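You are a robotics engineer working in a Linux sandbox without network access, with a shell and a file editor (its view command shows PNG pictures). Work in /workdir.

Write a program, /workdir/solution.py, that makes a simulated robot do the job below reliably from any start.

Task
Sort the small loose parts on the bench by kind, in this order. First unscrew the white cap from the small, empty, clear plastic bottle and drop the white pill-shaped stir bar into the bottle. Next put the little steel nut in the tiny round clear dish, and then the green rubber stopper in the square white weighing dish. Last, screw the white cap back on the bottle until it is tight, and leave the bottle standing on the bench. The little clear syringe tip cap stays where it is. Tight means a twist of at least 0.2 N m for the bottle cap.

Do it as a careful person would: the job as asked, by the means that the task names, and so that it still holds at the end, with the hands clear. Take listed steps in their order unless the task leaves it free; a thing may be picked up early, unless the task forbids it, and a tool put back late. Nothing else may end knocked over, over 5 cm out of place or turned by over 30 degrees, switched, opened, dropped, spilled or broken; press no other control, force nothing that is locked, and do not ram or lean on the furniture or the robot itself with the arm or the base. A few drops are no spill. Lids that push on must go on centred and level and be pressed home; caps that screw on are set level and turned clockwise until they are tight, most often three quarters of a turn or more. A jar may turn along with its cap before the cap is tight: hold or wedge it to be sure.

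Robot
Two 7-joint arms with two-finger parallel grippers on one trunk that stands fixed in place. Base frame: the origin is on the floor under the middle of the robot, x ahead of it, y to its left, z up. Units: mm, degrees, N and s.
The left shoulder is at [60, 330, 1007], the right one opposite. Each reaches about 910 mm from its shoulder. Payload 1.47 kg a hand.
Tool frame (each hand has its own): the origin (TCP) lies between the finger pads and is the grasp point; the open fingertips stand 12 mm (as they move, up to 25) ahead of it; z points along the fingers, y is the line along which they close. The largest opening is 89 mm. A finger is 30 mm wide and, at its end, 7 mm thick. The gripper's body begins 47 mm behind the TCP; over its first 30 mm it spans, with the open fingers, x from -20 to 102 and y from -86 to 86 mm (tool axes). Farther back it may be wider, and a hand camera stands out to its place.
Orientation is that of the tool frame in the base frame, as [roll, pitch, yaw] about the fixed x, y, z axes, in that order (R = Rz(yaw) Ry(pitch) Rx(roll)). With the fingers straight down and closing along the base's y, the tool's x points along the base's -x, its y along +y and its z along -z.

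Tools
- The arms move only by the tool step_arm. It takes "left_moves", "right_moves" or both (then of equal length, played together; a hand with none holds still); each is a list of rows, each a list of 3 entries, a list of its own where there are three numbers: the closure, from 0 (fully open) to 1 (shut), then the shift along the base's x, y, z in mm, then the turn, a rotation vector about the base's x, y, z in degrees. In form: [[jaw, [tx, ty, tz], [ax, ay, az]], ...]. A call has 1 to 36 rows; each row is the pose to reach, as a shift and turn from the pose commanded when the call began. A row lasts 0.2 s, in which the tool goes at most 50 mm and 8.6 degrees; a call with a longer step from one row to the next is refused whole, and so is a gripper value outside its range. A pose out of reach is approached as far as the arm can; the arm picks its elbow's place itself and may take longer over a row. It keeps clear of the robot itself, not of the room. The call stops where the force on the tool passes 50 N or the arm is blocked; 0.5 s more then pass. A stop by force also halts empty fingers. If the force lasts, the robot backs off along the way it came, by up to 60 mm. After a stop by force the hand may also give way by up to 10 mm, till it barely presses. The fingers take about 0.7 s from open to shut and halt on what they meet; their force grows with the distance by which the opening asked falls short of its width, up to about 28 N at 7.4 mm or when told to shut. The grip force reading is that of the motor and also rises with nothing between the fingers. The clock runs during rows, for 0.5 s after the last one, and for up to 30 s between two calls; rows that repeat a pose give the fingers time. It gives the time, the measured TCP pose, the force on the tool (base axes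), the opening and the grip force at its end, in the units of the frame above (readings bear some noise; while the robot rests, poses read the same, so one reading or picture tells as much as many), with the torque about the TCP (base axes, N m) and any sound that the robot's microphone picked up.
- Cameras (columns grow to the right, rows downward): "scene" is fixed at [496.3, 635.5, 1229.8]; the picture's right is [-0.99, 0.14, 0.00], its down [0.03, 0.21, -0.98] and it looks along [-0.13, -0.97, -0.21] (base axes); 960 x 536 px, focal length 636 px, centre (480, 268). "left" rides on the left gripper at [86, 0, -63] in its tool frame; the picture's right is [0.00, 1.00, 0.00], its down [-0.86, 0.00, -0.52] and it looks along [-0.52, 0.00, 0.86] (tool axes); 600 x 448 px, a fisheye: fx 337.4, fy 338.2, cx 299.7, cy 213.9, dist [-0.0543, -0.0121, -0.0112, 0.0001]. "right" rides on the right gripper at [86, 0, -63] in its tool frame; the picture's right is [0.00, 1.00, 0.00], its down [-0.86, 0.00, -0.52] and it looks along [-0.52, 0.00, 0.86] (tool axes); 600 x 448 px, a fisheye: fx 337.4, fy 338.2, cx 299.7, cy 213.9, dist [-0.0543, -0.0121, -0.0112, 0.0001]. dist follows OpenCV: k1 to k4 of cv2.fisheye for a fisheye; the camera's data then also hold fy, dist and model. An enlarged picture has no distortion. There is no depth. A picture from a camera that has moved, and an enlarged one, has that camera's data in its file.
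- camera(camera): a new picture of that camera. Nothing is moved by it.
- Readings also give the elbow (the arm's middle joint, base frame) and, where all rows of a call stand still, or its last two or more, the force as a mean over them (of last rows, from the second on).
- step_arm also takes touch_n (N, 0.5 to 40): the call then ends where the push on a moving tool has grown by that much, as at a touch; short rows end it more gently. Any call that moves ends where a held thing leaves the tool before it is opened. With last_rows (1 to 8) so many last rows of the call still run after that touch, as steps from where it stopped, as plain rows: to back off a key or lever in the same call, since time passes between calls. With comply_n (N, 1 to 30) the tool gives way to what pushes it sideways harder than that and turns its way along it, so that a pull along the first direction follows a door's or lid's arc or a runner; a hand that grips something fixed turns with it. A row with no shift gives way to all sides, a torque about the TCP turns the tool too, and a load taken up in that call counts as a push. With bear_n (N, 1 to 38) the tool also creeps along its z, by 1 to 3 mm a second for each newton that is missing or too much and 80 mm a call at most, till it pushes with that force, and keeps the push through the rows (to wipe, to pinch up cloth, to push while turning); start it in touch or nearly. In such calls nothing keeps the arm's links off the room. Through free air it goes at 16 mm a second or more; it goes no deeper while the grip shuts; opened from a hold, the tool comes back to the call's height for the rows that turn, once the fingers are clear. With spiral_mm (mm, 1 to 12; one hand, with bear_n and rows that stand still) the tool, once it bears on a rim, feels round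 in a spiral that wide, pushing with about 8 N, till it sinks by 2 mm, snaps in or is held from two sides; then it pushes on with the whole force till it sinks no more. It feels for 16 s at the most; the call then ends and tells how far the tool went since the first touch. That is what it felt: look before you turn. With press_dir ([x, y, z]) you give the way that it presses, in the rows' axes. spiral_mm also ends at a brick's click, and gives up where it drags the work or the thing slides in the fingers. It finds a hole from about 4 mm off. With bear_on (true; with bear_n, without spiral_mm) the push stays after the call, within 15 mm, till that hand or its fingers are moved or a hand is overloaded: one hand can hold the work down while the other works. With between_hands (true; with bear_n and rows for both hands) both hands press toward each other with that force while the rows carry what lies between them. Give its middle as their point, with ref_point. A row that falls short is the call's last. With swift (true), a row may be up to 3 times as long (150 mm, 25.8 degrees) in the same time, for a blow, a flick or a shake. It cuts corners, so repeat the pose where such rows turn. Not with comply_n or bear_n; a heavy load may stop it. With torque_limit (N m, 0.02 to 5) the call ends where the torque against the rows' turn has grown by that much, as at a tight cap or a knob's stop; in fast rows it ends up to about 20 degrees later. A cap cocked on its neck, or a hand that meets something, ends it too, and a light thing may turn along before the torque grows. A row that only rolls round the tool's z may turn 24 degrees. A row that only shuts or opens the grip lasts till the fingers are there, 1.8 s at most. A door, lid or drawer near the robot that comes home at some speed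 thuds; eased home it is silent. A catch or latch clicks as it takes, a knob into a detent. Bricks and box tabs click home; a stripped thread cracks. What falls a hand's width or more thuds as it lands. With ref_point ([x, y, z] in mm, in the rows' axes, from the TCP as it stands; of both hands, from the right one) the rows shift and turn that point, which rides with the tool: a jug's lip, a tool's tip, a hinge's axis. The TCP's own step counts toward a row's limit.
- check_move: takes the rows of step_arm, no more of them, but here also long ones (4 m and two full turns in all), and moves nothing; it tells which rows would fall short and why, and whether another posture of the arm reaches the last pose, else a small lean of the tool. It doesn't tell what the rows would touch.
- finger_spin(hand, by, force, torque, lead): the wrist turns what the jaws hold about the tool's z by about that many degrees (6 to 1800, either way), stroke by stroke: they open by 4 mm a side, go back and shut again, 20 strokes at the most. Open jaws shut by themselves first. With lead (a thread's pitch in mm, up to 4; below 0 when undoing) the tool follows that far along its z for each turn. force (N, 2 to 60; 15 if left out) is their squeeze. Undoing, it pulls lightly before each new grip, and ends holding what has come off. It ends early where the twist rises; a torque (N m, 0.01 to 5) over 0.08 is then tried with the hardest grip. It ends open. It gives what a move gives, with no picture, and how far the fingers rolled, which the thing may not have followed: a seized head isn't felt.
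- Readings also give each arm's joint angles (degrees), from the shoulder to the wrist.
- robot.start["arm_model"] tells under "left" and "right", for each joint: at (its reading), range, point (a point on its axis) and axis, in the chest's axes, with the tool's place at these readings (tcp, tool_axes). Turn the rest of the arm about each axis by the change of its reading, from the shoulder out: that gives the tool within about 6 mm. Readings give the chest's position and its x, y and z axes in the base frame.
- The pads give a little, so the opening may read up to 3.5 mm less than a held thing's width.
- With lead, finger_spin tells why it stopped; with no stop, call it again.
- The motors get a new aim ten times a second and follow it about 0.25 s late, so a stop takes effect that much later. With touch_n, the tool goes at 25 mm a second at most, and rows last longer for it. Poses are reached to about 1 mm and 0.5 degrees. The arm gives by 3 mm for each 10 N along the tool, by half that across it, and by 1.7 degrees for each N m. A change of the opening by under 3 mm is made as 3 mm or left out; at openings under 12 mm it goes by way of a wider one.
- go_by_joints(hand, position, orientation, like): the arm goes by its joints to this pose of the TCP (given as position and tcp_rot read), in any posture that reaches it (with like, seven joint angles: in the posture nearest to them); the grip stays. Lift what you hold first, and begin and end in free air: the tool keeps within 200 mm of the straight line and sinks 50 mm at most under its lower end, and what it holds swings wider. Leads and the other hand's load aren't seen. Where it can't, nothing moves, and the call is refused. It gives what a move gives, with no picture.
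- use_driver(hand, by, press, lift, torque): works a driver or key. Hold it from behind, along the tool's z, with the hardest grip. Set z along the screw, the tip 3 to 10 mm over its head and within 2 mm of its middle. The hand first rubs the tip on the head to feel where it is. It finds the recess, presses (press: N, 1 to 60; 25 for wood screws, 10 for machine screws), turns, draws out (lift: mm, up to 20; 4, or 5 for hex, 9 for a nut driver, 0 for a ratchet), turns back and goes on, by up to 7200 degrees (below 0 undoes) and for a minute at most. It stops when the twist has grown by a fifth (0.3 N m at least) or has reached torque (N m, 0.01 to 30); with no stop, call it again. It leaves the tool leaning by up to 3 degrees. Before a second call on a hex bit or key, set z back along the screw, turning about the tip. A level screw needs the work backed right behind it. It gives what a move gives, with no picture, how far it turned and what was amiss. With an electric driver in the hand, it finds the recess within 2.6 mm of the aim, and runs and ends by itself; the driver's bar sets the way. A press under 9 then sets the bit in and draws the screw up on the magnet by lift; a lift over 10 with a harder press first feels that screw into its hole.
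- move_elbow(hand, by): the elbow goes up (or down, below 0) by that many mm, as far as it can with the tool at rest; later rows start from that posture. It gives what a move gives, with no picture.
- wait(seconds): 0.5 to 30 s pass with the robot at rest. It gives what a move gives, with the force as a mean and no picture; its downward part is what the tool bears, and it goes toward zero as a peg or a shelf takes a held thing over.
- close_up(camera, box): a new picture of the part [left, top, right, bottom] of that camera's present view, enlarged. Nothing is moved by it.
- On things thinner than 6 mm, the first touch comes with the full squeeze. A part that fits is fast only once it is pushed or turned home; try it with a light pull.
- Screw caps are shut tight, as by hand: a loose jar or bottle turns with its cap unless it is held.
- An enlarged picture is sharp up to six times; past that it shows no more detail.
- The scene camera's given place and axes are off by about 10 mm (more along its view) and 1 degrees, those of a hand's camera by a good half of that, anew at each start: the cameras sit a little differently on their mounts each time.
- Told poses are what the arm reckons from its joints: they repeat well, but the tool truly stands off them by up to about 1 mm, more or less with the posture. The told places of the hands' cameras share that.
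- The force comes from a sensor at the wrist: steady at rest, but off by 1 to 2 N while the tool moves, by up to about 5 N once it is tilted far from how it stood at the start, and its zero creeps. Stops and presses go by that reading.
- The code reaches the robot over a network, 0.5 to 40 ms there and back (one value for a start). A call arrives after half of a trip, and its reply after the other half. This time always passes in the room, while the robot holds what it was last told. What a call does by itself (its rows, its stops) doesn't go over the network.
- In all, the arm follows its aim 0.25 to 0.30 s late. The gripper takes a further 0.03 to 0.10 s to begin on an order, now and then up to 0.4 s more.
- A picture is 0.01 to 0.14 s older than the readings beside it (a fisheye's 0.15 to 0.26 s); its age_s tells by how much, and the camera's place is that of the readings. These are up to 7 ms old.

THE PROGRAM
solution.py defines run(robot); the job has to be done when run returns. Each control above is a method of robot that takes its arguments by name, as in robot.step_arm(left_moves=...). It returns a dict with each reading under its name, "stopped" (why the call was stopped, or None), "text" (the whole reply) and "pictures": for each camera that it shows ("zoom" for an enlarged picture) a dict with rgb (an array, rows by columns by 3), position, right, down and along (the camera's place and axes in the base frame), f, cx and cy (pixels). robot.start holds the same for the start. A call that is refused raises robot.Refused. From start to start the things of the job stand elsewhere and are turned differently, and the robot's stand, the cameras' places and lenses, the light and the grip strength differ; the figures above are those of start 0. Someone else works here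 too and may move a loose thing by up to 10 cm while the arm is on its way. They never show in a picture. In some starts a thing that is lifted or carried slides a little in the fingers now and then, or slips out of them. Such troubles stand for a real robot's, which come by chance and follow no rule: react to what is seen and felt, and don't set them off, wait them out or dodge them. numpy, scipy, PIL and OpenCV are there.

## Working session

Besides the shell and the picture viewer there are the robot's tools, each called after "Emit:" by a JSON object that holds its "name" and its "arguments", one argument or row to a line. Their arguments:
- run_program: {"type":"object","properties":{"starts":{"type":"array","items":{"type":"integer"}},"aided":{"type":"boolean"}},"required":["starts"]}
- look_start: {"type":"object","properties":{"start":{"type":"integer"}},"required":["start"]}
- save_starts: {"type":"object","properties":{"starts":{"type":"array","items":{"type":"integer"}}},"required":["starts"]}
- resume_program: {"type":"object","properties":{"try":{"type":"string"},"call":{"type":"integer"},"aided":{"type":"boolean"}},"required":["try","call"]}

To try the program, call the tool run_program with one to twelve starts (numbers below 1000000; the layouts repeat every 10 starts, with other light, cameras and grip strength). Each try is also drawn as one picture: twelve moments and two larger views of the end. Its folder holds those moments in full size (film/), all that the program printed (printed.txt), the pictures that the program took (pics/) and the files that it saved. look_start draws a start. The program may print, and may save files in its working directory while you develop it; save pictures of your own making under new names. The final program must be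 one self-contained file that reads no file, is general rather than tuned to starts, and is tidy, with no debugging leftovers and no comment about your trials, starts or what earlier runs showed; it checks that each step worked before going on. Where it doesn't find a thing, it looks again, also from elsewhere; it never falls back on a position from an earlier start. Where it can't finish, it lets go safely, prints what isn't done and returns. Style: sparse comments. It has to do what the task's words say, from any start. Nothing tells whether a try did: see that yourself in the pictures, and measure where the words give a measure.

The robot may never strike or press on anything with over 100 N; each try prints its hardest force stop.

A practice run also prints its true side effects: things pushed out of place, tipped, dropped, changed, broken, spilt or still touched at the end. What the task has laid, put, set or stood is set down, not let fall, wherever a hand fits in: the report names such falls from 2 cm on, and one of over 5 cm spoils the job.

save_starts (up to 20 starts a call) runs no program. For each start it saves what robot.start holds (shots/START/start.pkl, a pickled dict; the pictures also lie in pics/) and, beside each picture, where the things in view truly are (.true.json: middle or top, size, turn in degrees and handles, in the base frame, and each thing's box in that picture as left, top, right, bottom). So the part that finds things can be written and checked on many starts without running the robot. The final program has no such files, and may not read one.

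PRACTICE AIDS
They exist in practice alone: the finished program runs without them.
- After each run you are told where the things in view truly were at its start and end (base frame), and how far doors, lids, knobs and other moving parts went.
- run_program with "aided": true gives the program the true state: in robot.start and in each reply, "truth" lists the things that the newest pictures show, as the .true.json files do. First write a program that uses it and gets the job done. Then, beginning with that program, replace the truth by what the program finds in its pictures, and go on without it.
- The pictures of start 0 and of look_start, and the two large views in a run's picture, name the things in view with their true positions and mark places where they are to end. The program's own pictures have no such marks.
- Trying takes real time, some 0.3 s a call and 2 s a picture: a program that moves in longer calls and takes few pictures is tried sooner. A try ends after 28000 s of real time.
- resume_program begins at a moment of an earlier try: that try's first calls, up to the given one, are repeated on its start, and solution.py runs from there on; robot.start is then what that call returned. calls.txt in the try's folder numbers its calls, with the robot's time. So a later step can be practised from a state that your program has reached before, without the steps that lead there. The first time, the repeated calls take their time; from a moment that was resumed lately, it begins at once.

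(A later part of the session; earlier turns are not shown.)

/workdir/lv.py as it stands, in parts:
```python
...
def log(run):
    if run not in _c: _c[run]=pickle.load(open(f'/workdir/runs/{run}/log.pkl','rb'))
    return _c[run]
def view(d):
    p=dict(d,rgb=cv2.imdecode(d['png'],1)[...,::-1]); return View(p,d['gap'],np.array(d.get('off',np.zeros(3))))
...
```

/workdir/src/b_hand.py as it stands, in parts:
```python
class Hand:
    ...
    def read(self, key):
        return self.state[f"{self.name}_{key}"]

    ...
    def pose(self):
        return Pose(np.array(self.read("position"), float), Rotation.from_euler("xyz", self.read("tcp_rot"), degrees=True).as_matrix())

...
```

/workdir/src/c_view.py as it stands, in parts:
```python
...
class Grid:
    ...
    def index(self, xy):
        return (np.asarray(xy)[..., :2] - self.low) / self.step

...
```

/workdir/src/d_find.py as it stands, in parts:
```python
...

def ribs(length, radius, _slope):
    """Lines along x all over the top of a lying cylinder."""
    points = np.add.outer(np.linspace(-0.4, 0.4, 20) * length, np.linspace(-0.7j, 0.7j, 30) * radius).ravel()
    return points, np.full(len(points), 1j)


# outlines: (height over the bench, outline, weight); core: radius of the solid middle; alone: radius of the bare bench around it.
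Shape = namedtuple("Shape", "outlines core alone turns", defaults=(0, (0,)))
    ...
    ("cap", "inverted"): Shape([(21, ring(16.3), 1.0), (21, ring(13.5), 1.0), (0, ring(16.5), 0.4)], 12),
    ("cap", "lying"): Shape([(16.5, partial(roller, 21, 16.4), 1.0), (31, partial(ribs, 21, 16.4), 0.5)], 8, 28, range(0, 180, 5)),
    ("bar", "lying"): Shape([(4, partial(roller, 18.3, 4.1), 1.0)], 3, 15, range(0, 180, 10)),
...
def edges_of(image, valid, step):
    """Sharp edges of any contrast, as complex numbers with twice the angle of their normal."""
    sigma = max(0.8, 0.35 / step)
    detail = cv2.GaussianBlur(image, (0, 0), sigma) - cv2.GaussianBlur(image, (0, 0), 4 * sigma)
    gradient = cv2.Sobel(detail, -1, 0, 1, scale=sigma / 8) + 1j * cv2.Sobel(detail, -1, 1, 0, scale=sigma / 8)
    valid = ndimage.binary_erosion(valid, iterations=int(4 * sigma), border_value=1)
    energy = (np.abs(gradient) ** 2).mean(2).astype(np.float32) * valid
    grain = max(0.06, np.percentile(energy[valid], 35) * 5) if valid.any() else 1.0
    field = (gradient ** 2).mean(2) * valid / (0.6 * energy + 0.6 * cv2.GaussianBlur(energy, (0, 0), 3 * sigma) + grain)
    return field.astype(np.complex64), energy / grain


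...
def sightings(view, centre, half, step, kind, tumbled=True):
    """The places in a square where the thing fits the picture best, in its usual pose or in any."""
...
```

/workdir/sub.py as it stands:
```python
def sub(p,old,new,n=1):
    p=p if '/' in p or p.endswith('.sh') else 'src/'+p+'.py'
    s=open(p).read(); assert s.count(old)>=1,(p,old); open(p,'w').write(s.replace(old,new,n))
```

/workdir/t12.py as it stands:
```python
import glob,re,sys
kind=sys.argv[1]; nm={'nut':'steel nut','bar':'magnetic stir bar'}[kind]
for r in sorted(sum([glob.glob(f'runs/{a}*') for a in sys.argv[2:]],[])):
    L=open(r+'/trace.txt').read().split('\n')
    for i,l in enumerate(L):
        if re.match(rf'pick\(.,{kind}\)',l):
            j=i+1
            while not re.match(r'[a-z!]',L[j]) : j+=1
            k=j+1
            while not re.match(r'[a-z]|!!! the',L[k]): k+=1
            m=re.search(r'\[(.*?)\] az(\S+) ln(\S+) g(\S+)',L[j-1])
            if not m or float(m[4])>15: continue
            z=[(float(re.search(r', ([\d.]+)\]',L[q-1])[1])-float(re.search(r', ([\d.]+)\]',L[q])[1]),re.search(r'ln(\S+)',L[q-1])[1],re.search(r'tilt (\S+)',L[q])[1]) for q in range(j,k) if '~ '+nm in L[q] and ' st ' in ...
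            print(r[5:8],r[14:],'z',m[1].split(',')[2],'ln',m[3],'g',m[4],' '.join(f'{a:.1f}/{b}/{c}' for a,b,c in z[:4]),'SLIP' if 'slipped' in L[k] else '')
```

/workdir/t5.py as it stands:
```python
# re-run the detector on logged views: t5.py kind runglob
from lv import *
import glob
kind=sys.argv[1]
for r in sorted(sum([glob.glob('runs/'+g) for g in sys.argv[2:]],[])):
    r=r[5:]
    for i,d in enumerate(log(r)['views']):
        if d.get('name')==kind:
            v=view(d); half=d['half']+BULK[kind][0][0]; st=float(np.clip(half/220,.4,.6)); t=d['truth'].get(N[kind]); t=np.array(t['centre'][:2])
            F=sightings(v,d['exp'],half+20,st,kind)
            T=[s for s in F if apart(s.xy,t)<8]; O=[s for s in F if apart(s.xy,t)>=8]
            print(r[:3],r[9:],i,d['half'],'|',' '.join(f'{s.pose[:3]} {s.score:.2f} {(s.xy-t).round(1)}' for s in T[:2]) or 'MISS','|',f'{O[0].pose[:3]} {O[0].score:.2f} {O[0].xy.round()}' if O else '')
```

Emit:
{"name": "run_program", "arguments": {
  "starts": [110,120,130,140],
  "aided": true
}}

```text
start 110: the program crashed; ended at 99 s after 79 calls; force stops 0; side effects: none; picture: runs/018_start110/film.png
truly, at the start (base frame, mm): plastic bottle middle [449.0, -271.0, 954.0], turned 160.0 degrees; magnetic stir bar middle [540.0, -90.0, 904.0], turned -4.0 degrees; steel nut middle [561.0, 76.0, 902.0], turned 168.0 degrees; small clear dish middle [500.0, 31.0, 903.0], turned -115.0 degrees; rubber stopper middle [597.0, -102.0, 918.0], turned 109.0 degrees; weighing dish middle [511.0, -171.0, 913.0], turned -82.0 degrees; tube cap middle [491.0, 310.0, 993.0], turned -110.0 degrees; syringe tip cap middle [540.0, 128.0, 908.0], turned -90.0 degrees; bottle cap middle [449.0, -271.0, 1002.0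], turned 160.0 degrees; sample tube middle [491.0, 310.0, 948.0], turned -110.0 degrees; run key middle [664.0, 221.0, 945.0], slid to -0.0 (shut 0.0, open 2.0); pump power switch middle [700.0, 108.0, 932.0], turned to 12.0 degrees (shut -12.0, open 12.0); stop key middle [664.0, 245.0, 945.0], slid to -0.0 (shut 0.0, open 2.0); volume key middle [664.0, 269.0, 945.0], slid to -0.0 (shut 0.0, open 2.0); glass beaker middle [558.0, 363.0, 945.0], turned -115.0 degrees; rate key middle [664.0, 293.0, 945.0], slid to -0.0 (shut 0.0, open 2.0)
truly, at the end (base frame, mm): plastic bottle middle [449.0, -271.0, 954.0], turned 160.0 degrees; magnetic stir bar middle [540.0, -90.0, 904.0], turned -4.0 degrees; steel nut middle [523.0, -2.0, 902.0], turned -44.0 degrees; small clear dish middle [495.0, 31.0, 903.0], turned -118.0 degrees; rubber stopper middle [597.0, -102.0, 918.0], turned 109.0 degrees; weighing dish middle [511.0, -171.0, 913.0], turned -82.0 degrees; syringe tip cap middle [540.0, 128.0, 908.0], turned -90.0 degrees; pump power switch middle [700.0, 108.0, 932.0], turned to 12.0 degrees (shut -12.0, open 12.0); tube fitting middle [757.0, -76.0, 999.0], turned -89.0 degrees; run key middle [664.0, 221.0, 945.0], slid to -0.0 (shut 0.0, open 2.0); flow reader middle [761.0, -84.0, 973.0], turned -89.0 degrees; flow cell middle [764.0, -82.0, 986.0], turned -89.0 degrees; tube fitting middle [757.0, -93.0, 999.0], turned -89.0 degrees; reader cable plug middle [784.0, 12.0, 928.0], turned -179.0 degrees; splash shield middle [767.0, -51.0, 999.0], turned -89.0 degrees; stop key middle [664.0, 245.0, 945.0], slid to -0.0 (shut 0.0, open 2.0)
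truly, parts that move: run key slides from 0 (shut) to 2 (open) mm: -0 at the start, -0 to -0 on the way, -0 at the end; pump power switch turns from -12 (shut) to 12 (open) degrees: 12 at the start, 12 to 12 on the way, 12 at the end; stop key slides from 0 (shut) to 2 (open) mm: -0 at the start, -0 to -0 on the way, -0 at the end; volume key slides from 0 (shut) to 2 (open) mm: -0 at the start, -0 to -0 on the way, -0 at the end; rate key slides from 0 (shut) to 2 (open) mm: -0 at the start, -0 to -0 on the way, -0 at the end; tweezers arm turns from 0 (shut) to 3 (open) degrees: -0 at the start, -0 to -0 on the way, -0 at the end; buffer stopcock turns from 0 (shut) to 90 (open) degrees: 0 at the start, 0 to 0 on the way, 0 at the end
Traceback (most recent call last):
  File "solution.py", line 1213, in run
    h.feel(raised(base, 1)); h.set_gap(26); h.move(raised(base, 30))
                                            ~~~~~~^^^^^^^^^^^^^^^^^^
  File "solution.py", line 168, in move
    raise Retry(f"the {self.name} hand fell short")
<run_path>.Retry: the left hand fell short

start 120: the program ran to its end; ended at 292 s after 242 calls; force stops 0; side effects: none; picture: runs/018_start120/film.png
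truly, at the start (base frame, mm): plastic bottle middle [449.0, -271.0, 954.0], turned 160.0 degrees; magnetic stir bar middle [540.0, -90.0, 904.0], turned -4.0 degrees; steel nut middle [561.0, 76.0, 902.0], turned 168.0 degrees; small clear dish middle [500.0, 31.0, 903.0], turned -115.0 degrees; rubber stopper middle [597.0, -102.0, 918.0], turned 109.0 degrees; weighing dish middle [511.0, -171.0, 913.0], turned -82.0 degrees; syringe tip cap middle [540.0, 128.0, 908.0], turned -90.0 degrees; bottle cap middle [449.0, -271.0, 1002.0], turned 160.0 degrees; pump power switch middle [700.0, 108.0, 932.0], turned to 12.0 degrees (shut -12.0, open 12.0); buffer line middle [791.0, -43.0, 1027.0]; tube fitting middle [757.0, -76.0, 999.0], turned -89.0 degrees; tube fitting middle [757.0, -93.0, 999.0], turned -89.0 degrees; splash shield middle [767.0, -51.0, 999.0], turned -89.0 degrees; tube cap middle [491.0, 310.0, 993.0], turned -110.0 degrees; run key middle [664.0, 221.0, 945.0], slid to -0.0 (shut 0.0, open 2.0); buffer stopcock middle [814.0, 50.0, 1014.0], turned to 0.0 degrees (shut 0.0, open 90.0)
truly, at the end (base frame, mm): plastic bottle middle [449.0, -271.0, 954.0], turned 160.0 degrees; magnetic stir bar middle [540.0, -90.0, 904.0], turned -4.0 degrees; steel nut middle [559.0, 75.0, 902.0], turned 168.0 degrees; small clear dish middle [500.0, 31.0, 903.0], turned -115.0 degrees; rubber stopper middle [597.0, -102.0, 918.0], turned 109.0 degrees; weighing dish middle [511.0, -171.0, 913.0], turned -82.0 degrees; syringe tip cap middle [540.0, 128.0, 908.0], turned -90.0 degrees; pump power switch middle [700.0, 108.0, 932.0], turned to 12.0 degrees (shut -12.0, open 12.0); run key middle [664.0, 221.0, 945.0], slid to -0.0 (shut 0.0, open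 2.0); stop key middle [664.0, 245.0, 945.0], slid to -0.0 (shut 0.0, open 2.0); volume key middle [664.0, 269.0, 945.0], slid to -0.0 (shut 0.0, open 2.0); reader cable plug middle [784.0, 12.0, 928.0], turned -179.0 degrees; rate key middle [664.0, 293.0, 945.0], slid to -0.0 (shut 0.0, open 2.0); splash shield middle [767.0, -51.0, 999.0], turned -89.0 degrees; tube fitting middle [757.0, -76.0, 999.0], turned -89.0 degrees; flow cell middle [764.0, -82.0, 986.0], turned -89.0 degrees
truly, parts that move: pump power switch turns from -12 (shut) to 12 (open) degrees: 12 at the start, 12 to 12 on the way, 12 at the end; run key slides from 0 (shut) to 2 (open) mm: -0 at the start, -0 to -0 on the way, -0 at the end; buffer stopcock turns from 0 (shut) to 90 (open) degrees: 0 at the start, 0 to 0 on the way, 0 at the end; tweezers arm turns from 0 (shut) to 3 (open) degrees: -0 at the start, -0 to -0 on the way, -0 at the end; rate key slides from 0 (shut) to 2 (open) mm: -0 at the start, -0 to -0 on the way, -0 at the end; volume key slides from 0 (shut) to 2 (open) mm: -0 at the start, -0 to -0 on the way, -0 at the end; stop key slides from 0 (shut) to 2 (open) mm: -0 at the start, -0 to -0 on the way, -0 at the end

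start 130: the program ran to its end; ended at 305 s after 242 calls; force stops 0; side effects: none; picture: runs/018_start130/film.png
truly, at the start (base frame, mm): plastic bottle middle [449.0, -271.0, 954.0], turned 160.0 degrees; magnetic stir bar middle [540.0, -90.0, 904.0], turned -4.0 degrees; steel nut middle [561.0, 76.0, 902.0], turned 168.0 degrees; small clear dish middle [500.0, 31.0, 903.0], turned -115.0 degrees; rubber stopper middle [597.0, -102.0, 918.0], turned 109.0 degrees; weighing dish middle [511.0, -171.0, 913.0], turned -82.0 degrees; bottle cap middle [449.0, -271.0, 1002.0], turned 160.0 degrees; tube cap middle [491.0, 310.0, 993.0], turned -110.0 degrees; syringe tip cap middle [540.0, 128.0, 908.0], turned -90.0 degrees; sample tube middle [491.0, 310.0, 948.0], turned -110.0 degrees
truly, at the end (base frame, mm): plastic bottle middle [449.0, -271.0, 954.0], turned 160.0 degrees; magnetic stir bar middle [540.0, -90.0, 904.0], turned -4.0 degrees; steel nut middle [570.0, 83.0, 902.0], turned 169.0 degrees; small clear dish middle [500.0, 31.0, 903.0], turned -115.0 degrees; rubber stopper middle [597.0, -102.0, 918.0], turned 109.0 degrees; weighing dish middle [511.0, -171.0, 913.0], turned -82.0 degrees; syringe tip cap middle [540.0, 128.0, 908.0], turned -90.0 degrees; pump power switch middle [700.0, 108.0, 932.0], turned to 12.0 degrees (shut -12.0, open 12.0); run key middle [664.0, 221.0, 945.0], slid to -0.0 (shut 0.0, open 2.0); stop key middle [664.0, 245.0, 945.0], slid to -0.0 (shut 0.0, open 2.0); volume key middle [664.0, 269.0, 945.0], slid to -0.0 (shut 0.0, open 2.0); rate key middle [664.0, 293.0, 945.0], slid to -0.0 (shut 0.0, open 2.0); sample tube middle [491.0, 310.0, 948.0], turned -110.0 degrees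; tube cap middle [491.0, 310.0, 993.0], turned -110.0 degrees; splash shield middle [767.0, -51.0, 999.0], turned -89.0 degrees; tube fitting middle [757.0, -76.0, 999.0], turned -89.0 degrees
truly, parts that move: tweezers arm turns from 0 (shut) to 3 (open) degrees: -0 at the start, -0 to -0 on the way, -0 at the end; rate key slides from 0 (shut) to 2 (open) mm: -0 at the start, -0 to -0 on the way, -0 at the end; volume key slides from 0 (shut) to 2 (open) mm: -0 at the start, -0 to -0 on the way, -0 at the end; stop key slides from 0 (shut) to 2 (open) mm: -0 at the start, -0 to -0 on the way, -0 at the end; run key slides from 0 (shut) to 2 (open) mm: -0 at the start, -0 to -0 on the way, -0 at the end; pump power switch turns from -12 (shut) to 12 (open) degrees: 12 at the start, 12 to 12 on the way, 12 at the end; buffer stopcock turns from 0 (shut) to 90 (open) degrees: 0 at the start, 0 to 0 on the way, 0 at the end

start 140: the program ran to its end; ended at 303 s after 242 calls; force stops 0; side effects: none; picture: runs/018_start140/film.png
truly, at the start (base frame, mm): plastic bottle middle [449.0, -271.0, 954.0], turned 160.0 degrees; magnetic stir bar middle [540.0, -90.0, 904.0], turned -4.0 degrees; steel nut middle [561.0, 76.0, 902.0], turned 168.0 degrees; small clear dish middle [500.0, 31.0, 903.0], turned -115.0 degrees; rubber stopper middle [597.0, -102.0, 918.0], turned 109.0 degrees; weighing dish middle [511.0, -171.0, 913.0], turned -82.0 degrees; bottle cap middle [449.0, -271.0, 1002.0], turned 160.0 degrees; syringe tip cap middle [540.0, 128.0, 908.0], turned -90.0 degrees; tube cap middle [491.0, 310.0, 993.0], turned -110.0 degrees; sample tube middle [491.0, 310.0, 948.0], turned -110.0 degrees; pump power switch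 middle [700.0, 108.0, 932.0], turned to 12.0 degrees (shut -12.0, open 12.0); run key middle [664.0, 221.0, 945.0], slid to -0.0 (shut 0.0, open 2.0); tube fitting middle [757.0, -76.0, 999.0], turned -89.0 degrees; stop key middle [664.0, 245.0, 945.0], slid to -0.0 (shut 0.0, open 2.0); buffer line middle [791.0, -43.0, 1027.0]; tube fitting middle [757.0, -93.0, 999.0], turned -89.0 degrees
truly, at the end (base frame, mm): plastic bottle middle [449.0, -271.0, 954.0], turned 160.0 degrees; magnetic stir bar middle [540.0, -90.0, 904.0], turned -4.0 degrees; steel nut middle [563.0, 82.0, 902.0], turned 169.0 degrees; small clear dish middle [500.0, 31.0, 903.0], turned -115.0 degrees; rubber stopper middle [597.0, -102.0, 918.0], turned 109.0 degrees; weighing dish middle [511.0, -171.0, 913.0], turned -82.0 degrees; syringe tip cap middle [540.0, 128.0, 908.0], turned -90.0 degrees; pump power switch middle [700.0, 108.0, 932.0], turned to 12.0 degrees (shut -12.0, open 12.0); run key middle [664.0, 221.0, 945.0], slid to -0.0 (shut 0.0, open 2.0); stop key middle [664.0, 245.0, 945.0], slid to -0.0 (shut 0.0, open 2.0); volume key middle [664.0, 269.0, 945.0], slid to -0.0 (shut 0.0, open 2.0); rate key middle [664.0, 293.0, 945.0], slid to -0.0 (shut 0.0, open 2.0); reader cable plug middle [784.0, 12.0, 928.0], turned -179.0 degrees; splash shield middle [767.0, -51.0, 999.0], turned -89.0 degrees; tube fitting middle [757.0, -76.0, 999.0], turned -89.0 degrees; syringe middle [815.0, 100.0, 1003.0], turned 131.0 degrees
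truly, parts that move: pump power switch turns from -12 (shut) to 12 (open) degrees: 12 at the start, 12 to 12 on the way, 12 at the end; run key slides from 0 (shut) to 2 (open) mm: -0 at the start, -0 to -0 on the way, -0 at the end; stop key slides from 0 (shut) to 2 (open) mm: -0 at the start, -0 to -0 on the way, -0 at the end; tweezers arm turns from 0 (shut) to 3 (open) degrees: -0 at the start, -0 to -0 on the way, -0 at the end; rate key slides from 0 (shut) to 2 (open) mm: -0 at the start, -0 to -0 on the way, -0 at the end; volume key slides from 0 (shut) to 2 (open) mm: -0 at the start, -0 to -0 on the way, -0 at the end; buffer stopcock turns from 0 (shut) to 90 (open) degrees: 0 at the start, 0 to 0 on the way, 0 at the end
```

```bash
cd /workdir && for f in runs/018*/nut.txt; do echo $f; sort $f; done
```

```text
runs/018_start110/nut.txt
up 0 ang 0 ask 0 z 925.0 g 10.8 F 22.0 10.8/23/0 10.8/24/0 0.0/37/90
up 0 ang 30 ask 0 z 924.9 g 12.2 F 21.3 12.2/22/1 10.8/24/1 0.0/33/0
up 1 ang 0 ask 0 z 925.2 g 10.8 F 22.5 10.8/24/0 0.0/33/0
up 1 ang 30 ask 0 z 924.9 g 12.2 F 28.6 12.2/23/2 12.2/23/2 12.2/24/2
runs/018_start120/nut.txt
up 0 ang 0 ask 0 z 925.3 g 10.9 F 28.6 10.9/23/0 10.9/23/0 10.9/23/0
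up 0 ang 0 ask 8 z 925.1 g 10.9 F 6.0 10.9/23/1 10.9/23/1 10.9/23/1
up 0 ang 30 ask 0 z 925.2 g 12.5 F 28.0 12.5/22/2 12.5/23/2 12.5/22/2
up 0 ang 30 ask 8 z 925.3 g 12.5 F 10.0 12.5/23/0 12.5/23/0 12.5/23/0
up 1 ang 0 ask 0 z 925.3 g 10.9 F 27.8 10.9/24/1 10.9/23/1 10.9/23/1
up 1 ang 0 ask 8 z 925.1 g 10.9 F 7.3 10.9/24/2 10.9/24/2 10.9/23/2
up 1 ang 30 ask 0 z 925.4 g 12.5 F 27.7 12.5/24/2 12.5/24/2 12.5/24/2
up 1 ang 30 ask 8 z 924.9 g 12.5 F 12.3 12.5/24/1 12.5/23/1 12.5/24/1
up 1.8 ang 0 ask 0 z 925.3 g 10.9 F 27.7 10.9/25/1 10.9/24/1 10.9/24/1
up 1.8 ang 0 ask 8 z 925.2 g 10.9 F 14.5 10.9/25/0 10.9/24/0 10.9/24/0
up 1.8 ang 30 ask 0 z 925.3 g 12.5 F 28.0 12.5/25/3 12.5/25/3 12.5/24/3
up 1.8 ang 30 ask 8 z 925.3 g 12.5 F 10.6 12.5/24/2 12.5/24/2 12.5/25/2
runs/018_start130/nut.txt
up 0 ang 0 ask 0 z 925.3 g 10.8 F 27.6 10.8/22/0 10.8/22/1 10.8/22/0
up 0 ang 0 ask 8 z 925.1 g 10.8 F 15.0 10.8/22/0 10.8/23/0 10.8/22/0
up 0 ang 30 ask 0 z 925.1 g 12.5 F 27.6 12.5/23/0 12.5/22/0 12.5/23/1
up 0 ang 30 ask 8 z 925.1 g 12.5 F 16.1 12.5/22/2 12.5/22/2 12.5/22/2
up 1 ang 0 ask 0 z 925.1 g 10.8 F 28.0 10.8/24/0 10.8/23/0 10.8/24/0
up 1 ang 0 ask 8 z 925.1 g 10.8 F 14.0 10.8/23/0 10.8/23/0 10.8/23/0
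up 1 ang 30 ask 0 z 925.0 g 12.5 F 28.6 12.5/24/1 12.5/24/1 12.5/23/1
up 1 ang 30 ask 8 z 925.1 g 12.5 F 16.3 12.5/24/1 12.5/24/1 12.5/23/1
up 1.8 ang 0 ask 0 z 925.1 g 10.8 F 28.3 10.8/24/0 10.8/24/0 10.8/25/0
up 1.8 ang 0 ask 8 z 924.9 g 10.8 F 11.2 10.8/25/0 10.8/24/0 10.8/25/0
up 1.8 ang 30 ask 0 z 925.1 g 12.5 F 28.0 12.5/25/0 12.5/24/0 12.5/24/0
up 1.8 ang 30 ask 8 z 925.0 g 12.5 F 16.3 12.5/25/1 12.5/25/1 12.5/25/1
runs/018_start140/nut.txt
up 0 ang 0 ask 0 z 925.0 g 10.9 F 28.3 10.9/23/0 10.9/22/0 10.9/22/0
up 0 ang 0 ask 8 z 925.1 g 10.9 F 7.3 10.9/22/0 10.9/22/0 10.9/22/0
up 0 ang 30 ask 0 z 925.0 g 12.3 F 27.7 12.3/23/1 12.3/23/0 12.3/22/1
up 0 ang 30 ask 8 z 925.0 g 12.3 F 11.4 12.3/23/0 12.3/22/0 12.3/23/0
up 1 ang 0 ask 0 z 925.0 g 10.9 F 27.8 10.9/23/1 10.9/23/1 10.9/23/1
up 1 ang 0 ask 8 z 925.1 g 10.9 F 8.0 10.9/23/1 10.9/23/1 10.9/24/1
up 1 ang 30 ask 0 z 924.9 g 12.3 F 27.8 12.3/24/2 12.3/23/1 12.3/23/1
up 1 ang 30 ask 8 z 925.2 g 12.3 F 10.1 12.3/23/1 12.3/23/1 12.3/24/1
up 1.8 ang 0 ask 0 z 925.0 g 10.9 F 27.7 10.9/24/0 10.9/24/0 10.9/24/0
up 1.8 ang 0 ask 8 z 925.3 g 10.9 F 7.9 10.9/24/0 10.9/24/0 10.9/24/0
up 1.8 ang 30 ask 0 z 925.0 g 12.3 F 27.7 12.3/24/1 12.3/25/1 12.3/24/1
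up 1.8 ang 30 ask 8 z 925.0 g 12.3 F 11.6 12.3/24/2 12.3/25/1 12.3/25/1
```

```bash
cd /workdir && python3 t12.py bar 014 015 | awk '{print}' | cut -c1-90; python3 lv.py araw 3 450 017_121:21,22,23; python3 t5.py nut 017_start121 | sed -n 3,6p
```

```text
014 106 z  931.6 ln 26 g 0.0  
014 106 z  932.3 ln 28 g 0.0  
014 106 z  933.2 ln 28 g 0.0  
014 106 z  932.4 ln 28 g 0.0  
017 121 21 60 | upr 0.39 [ 3.2 -1.3] | 
017 121 22 110 | MISS | 
017 121 23 60 | upr 0.46 [3.6 0.7] | 
017 121 24 110 | MISS | upr 0.28 [ 484. -127.]
```

View /workdir/v/araw.png

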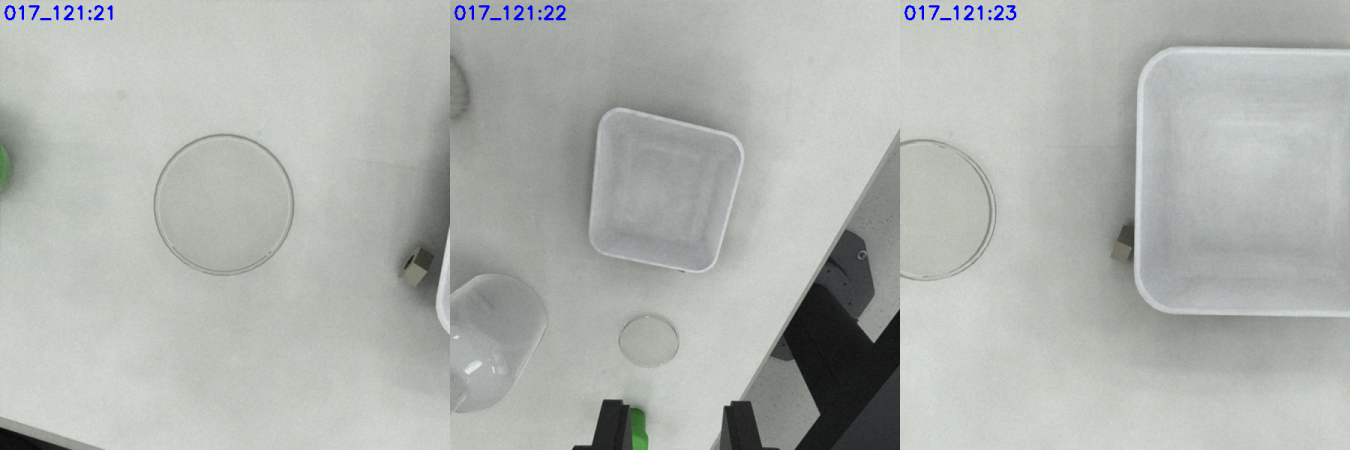

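```bash
cd /workdir && python3 - <<'E'
from sub import sub
s=open('src/d_find.py').read()
s=s[:s.index('def ribs(')]+s[s.index('# outlines: (height'):]
open('src/d_find.py','w').write(s)
sub('d_find',', (31, partial(ribs, 21, 16.4), 0.5)]',']')
sub('d_find','''    return field.astype(np.complex64), energy / grain
''','''    for axis, sign in ((0, -1), (1, 1)):  # the bench's seam and edges
        straight = ndimage.uniform_filter1d(ndimage.maximum_filter1d(sign * field.real, 3, 1 - axis), int(130 / step), axis, mode="constant")
        field[(straight > 0.45) & (sign * field.real > 0)] = 0
    return field.astype(np.complex64), energy / grain
''')
E
python3 - <<'E'
import os; os.chdir('/workdir')
from lv import *
L=log('016_start116')['views']; t=np.array([628,-197.])
for i in (14,34,35,36,38):
    d=L[i]; v=view(d); half=d['half']+17
    print(i,[(s.pose[:3],round(s.score,2),(s.xy-t).round(1).tolist(),int(s.turn)) for s in sightings(v,d['exp'] if i!=35 else t,half+20,np.clip(half/220,.4,.6),'cap')[:3]])
E
python3 t5.py cap 017_start119 017_start120; python3 t5.py dish '01[45]_start10[89]'; python3 t5.py tray '015_start11*' | awk '{print $7}' | tr '\n' ' '
```

```text
14 [('lyi', 0.43, [-53.0, 37.3], 10), ('lyi', 0.41, [0.2, 0.9], 120), ('lyi', 0.4, [75.0, 64.9], 100)]
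34 [('upr', 0.39, [-11.8, 17.8], 0), ('upr', 0.3, [22.8, 88.3], 0), ('lyi', 0.29, [-41.2, -93.0], 80)]
35 [('lyi', 0.43, [1.0, -0.2], 120), ('upr', 0.39, [-55.0, 22.2], 0), ('upr', 0.33, [-46.2, 21.0], 0)]
36 [('lyi', 0.35, [-1.2, 2.5], 120), ('lyi', 0.34, [-82.0, -69.7], 145), ('lyi', 0.28, [108.5, 99.4], 50)]
38 [('lyi', 0.36, [-35.6, -92.6], 145), ('lyi', 0.35, [-99.1, -93.7], 140), ('lyi', 0.27, [-13.7, -164.2], 160)]
017 119 29 110 | upr 0.69 [-0.3  2.2] | upr 0.30 [ 444. -259.]
017 119 30 110 | upr 0.69 [-1.3 -1. ] | lyi 0.37 [ 448. -267.]
017 119 31 30 | upr 0.61 [ 0.1 -0.4] | lyi 0.24 [ 493. -404.]
017 119 32 110 | lyi 0.62 [-0.3  0.3] upr 0.30 [-0.8 -3.2] | lyi 0.22 [ 520. -519.]
017 120 30 110 | upr 0.71 [-2.1 -0.8] | upr 0.33 [ 534. -189.]
017 120 31 110 | upr 0.64 [-1.9  0.6] | upr 0.38 [ 487. -195.]
017 120 32 30 | upr 0.64 [-0.1  0.8] | lyi 0.20 [ 598. -328.]
017 120 33 110 | lyi 0.48 [-2.2  0.3] upr 0.26 [-0.5 -0.9] | upr 0.23 [ 455. -389.]
017 120 34 110 | lyi 0.63 [ 2.6 -1.3] upr 0.33 [ 2.6 -4.1] | lyi 0.27 [ 359. -303.]
017 120 35 30 | MISS | lyi 0.41 [ 477. -385.]
017 120 36 110 | upr 0.68 [-1.7  1.6] | upr 0.27 [ 407. -267.]
017 120 37 30 | upr 0.57 [-0.3  0.2] | lyi 0.25 [ 497. -400.]
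014 108 14 110 | upr 0.57 [-1.   0.9] | upr 0.17 [740.  29.]
014 108 15 30 | upr 0.22 [-1.   2.1] | 
014 108 16 110 | upr 0.58 [-1.2  1.3] | upr 0.17 [739.  30.]
014 108 17 30 | upr 0.21 [-1.2  1.7] | 
014 108 18 110 | upr 0.58 [-1.4  1.1] | upr 0.18 [738.  30.]
014 108 19 30 | upr 0.22 [-1.4  2.7] | 
014 108 20 110 | upr 0.58 [-1.6  0.3] | upr 0.15 [744.  29.]
014 108 21 30 | upr 0.24 [-1.2  2.1] | 
014 108 22 110 | upr 0.60 [-1.2  0.7] | upr 0.20 [737.  29.]
014 108 23 30 | upr 0.24 [-1.2  2.3] | 
014 108 24 110 | upr 0.57 [-1.4  1.1] | upr 0.19 [737.  30.]
014 108 25 30 | upr 0.23 [-1.4  1.9] | 
014 108 26 110 | upr 0.60 [-1.6  0.3] | upr 0.19 [738.  29.]
014 108 27 30 | upr 0.26 [-1.2  1.9] | 
014 108 28 110 | upr 0.59 [-1.8  1.3] | upr 0.20 [737.  30.]
014 108 29 30 | upr 0.19 [-1.8  2.1] | 
014 108 30 110 | upr 0.59 [-2.   1.1] | upr 0.15 [745.  29.]
014 108 31 30 | upr 0.22 [-1.2  2.7] | 
014 108 32 110 | upr 0.60 [-1.6  0.9] | upr 0.15 [743.  29.]
014 108 33 30 | upr 0.22 [-1.2  0.9] | 
014 108 34 110 | upr 0.59 [-1.2  0.7] | upr 0.16 [738.  29.]
014 108 35 30 | upr 0.23 [-1.2  1.9] | 
014 108 36 110 | upr 0.57 [-1.4  0.5] | upr 0.18 [738.  29.]
014 108 37 30 | upr 0.23 [-1.   2.1] | 
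014 108 38 110 | upr 0.59 [-1.  -0.3] | upr 0.18 [739.  28.]
014 108 39 30 | upr 0.26 [-1.   2.1] | 
014 108 40 110 | upr 0.59 [-1.2  0.1] | upr 0.17 [739.  29.]
014 108 41 30 | upr 0.24 [-1.6  2.5] | 
014 108 42 110 | upr 0.59 [-1.4  1.1] | upr 0.19 [737.  30.]
014 108 43 30 | upr 0.22 [-1.   2.3] | 
014 108 44 110 | upr 0.60 [-1.6  0.9] | upr 0.18 [738.  29.]
014 108 45 30 | upr 0.23 [-1.2  2.5] | 
014 108 46 110 | upr 0.58 [-1.2  0.7] | upr 0.19 [737.  29.]
014 108 47 30 | upr 0.25 [-1.2  1.9] | 
014 108 48 110 | upr 0.58 [-1.4  0.5] | upr 0.19 [738.  29.]
014 108 49 30 | upr 0.22 [-1.   2.1] | 
014 108 50 110 | upr 0.58 [-1.6  0.9] | upr 0.19 [737.  29.]
014 108 51 30 | upr 0.25 [-1.2  2.1] | 
014 108 52 110 | upr 0.59 [-1.8  1.3] | upr 0.18 [737.  29.]
014 108 53 30 | upr 0.19 [-2.2  2.9] | 
014 108 54 110 | upr 0.59 [-1.4  0.5] | upr 0.17 [742.  29.]
014 108 55 30 | upr 0.25 [-1.4  1.7] | 
014 108 56 110 | upr 0.59 [-1.   0.9] | upr 0.20 [738.  29.]
014 108 57 30 | upr 0.22 [-1.   1.7] | 
014 108 58 110 | upr 0.60 [-1.2  0.7] | upr 0.19 [739.  29.]
014 108 59 30 | upr 0.25 [-1.2  2.3] | 
014 108 60 110 | upr 0.59 [-1.4  0.5] | upr 0.20 [737.  30.]
014 108 61 30 | upr 0.24 [-1.   2.5] | 
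014 108 62 110 | upr 0.60 [-2.2  0.3] | upr 0.19 [738.  29.]
014 108 63 30 | upr 0.24 [-1.4  2.7] | 
014 108 64 110 | upr 0.57 [-1.8  1.3] | 
014 108 65 30 | upr 0.21 [-1.4  1.7] | 
014 108 66 110 | upr 0.59 [-1.4  0.5] | 
014 108 67 30 | upr 0.24 [-1.4  2.1] | 
014 108 68 110 | upr 0.58 [-1.6  0.9] | upr 0.19 [737.  29.]
014 108 69 30 | upr 0.22 [-0.8  1.3] | 
014 108 70 110 | upr 0.59 [-1.8  0.7] | upr 0.20 [737.  29.]
014 108 71 30 | upr 0.25 [-1.   2.3] | 
014 108 72 110 | upr 0.58 [-1.4  0.5] | upr 0.19 [738.  30.]
014 108 73 30 | upr 0.22 [-1.4  2.1] | 
015 108 20 110 | upr 0.58 [-1.9  0.9] | upr 0.16 [495. 100.]
015 108 21 30 | upr 0.45 [-1.1  1.3] | upr 0.19 [631.  43.]
015 109 23 110 | upr 0.63 [-0.5 -2.5] | 
0.50 0.53 0.84 0.46 0.87 0.58 0.44 0.30 0.92 0.62 
```

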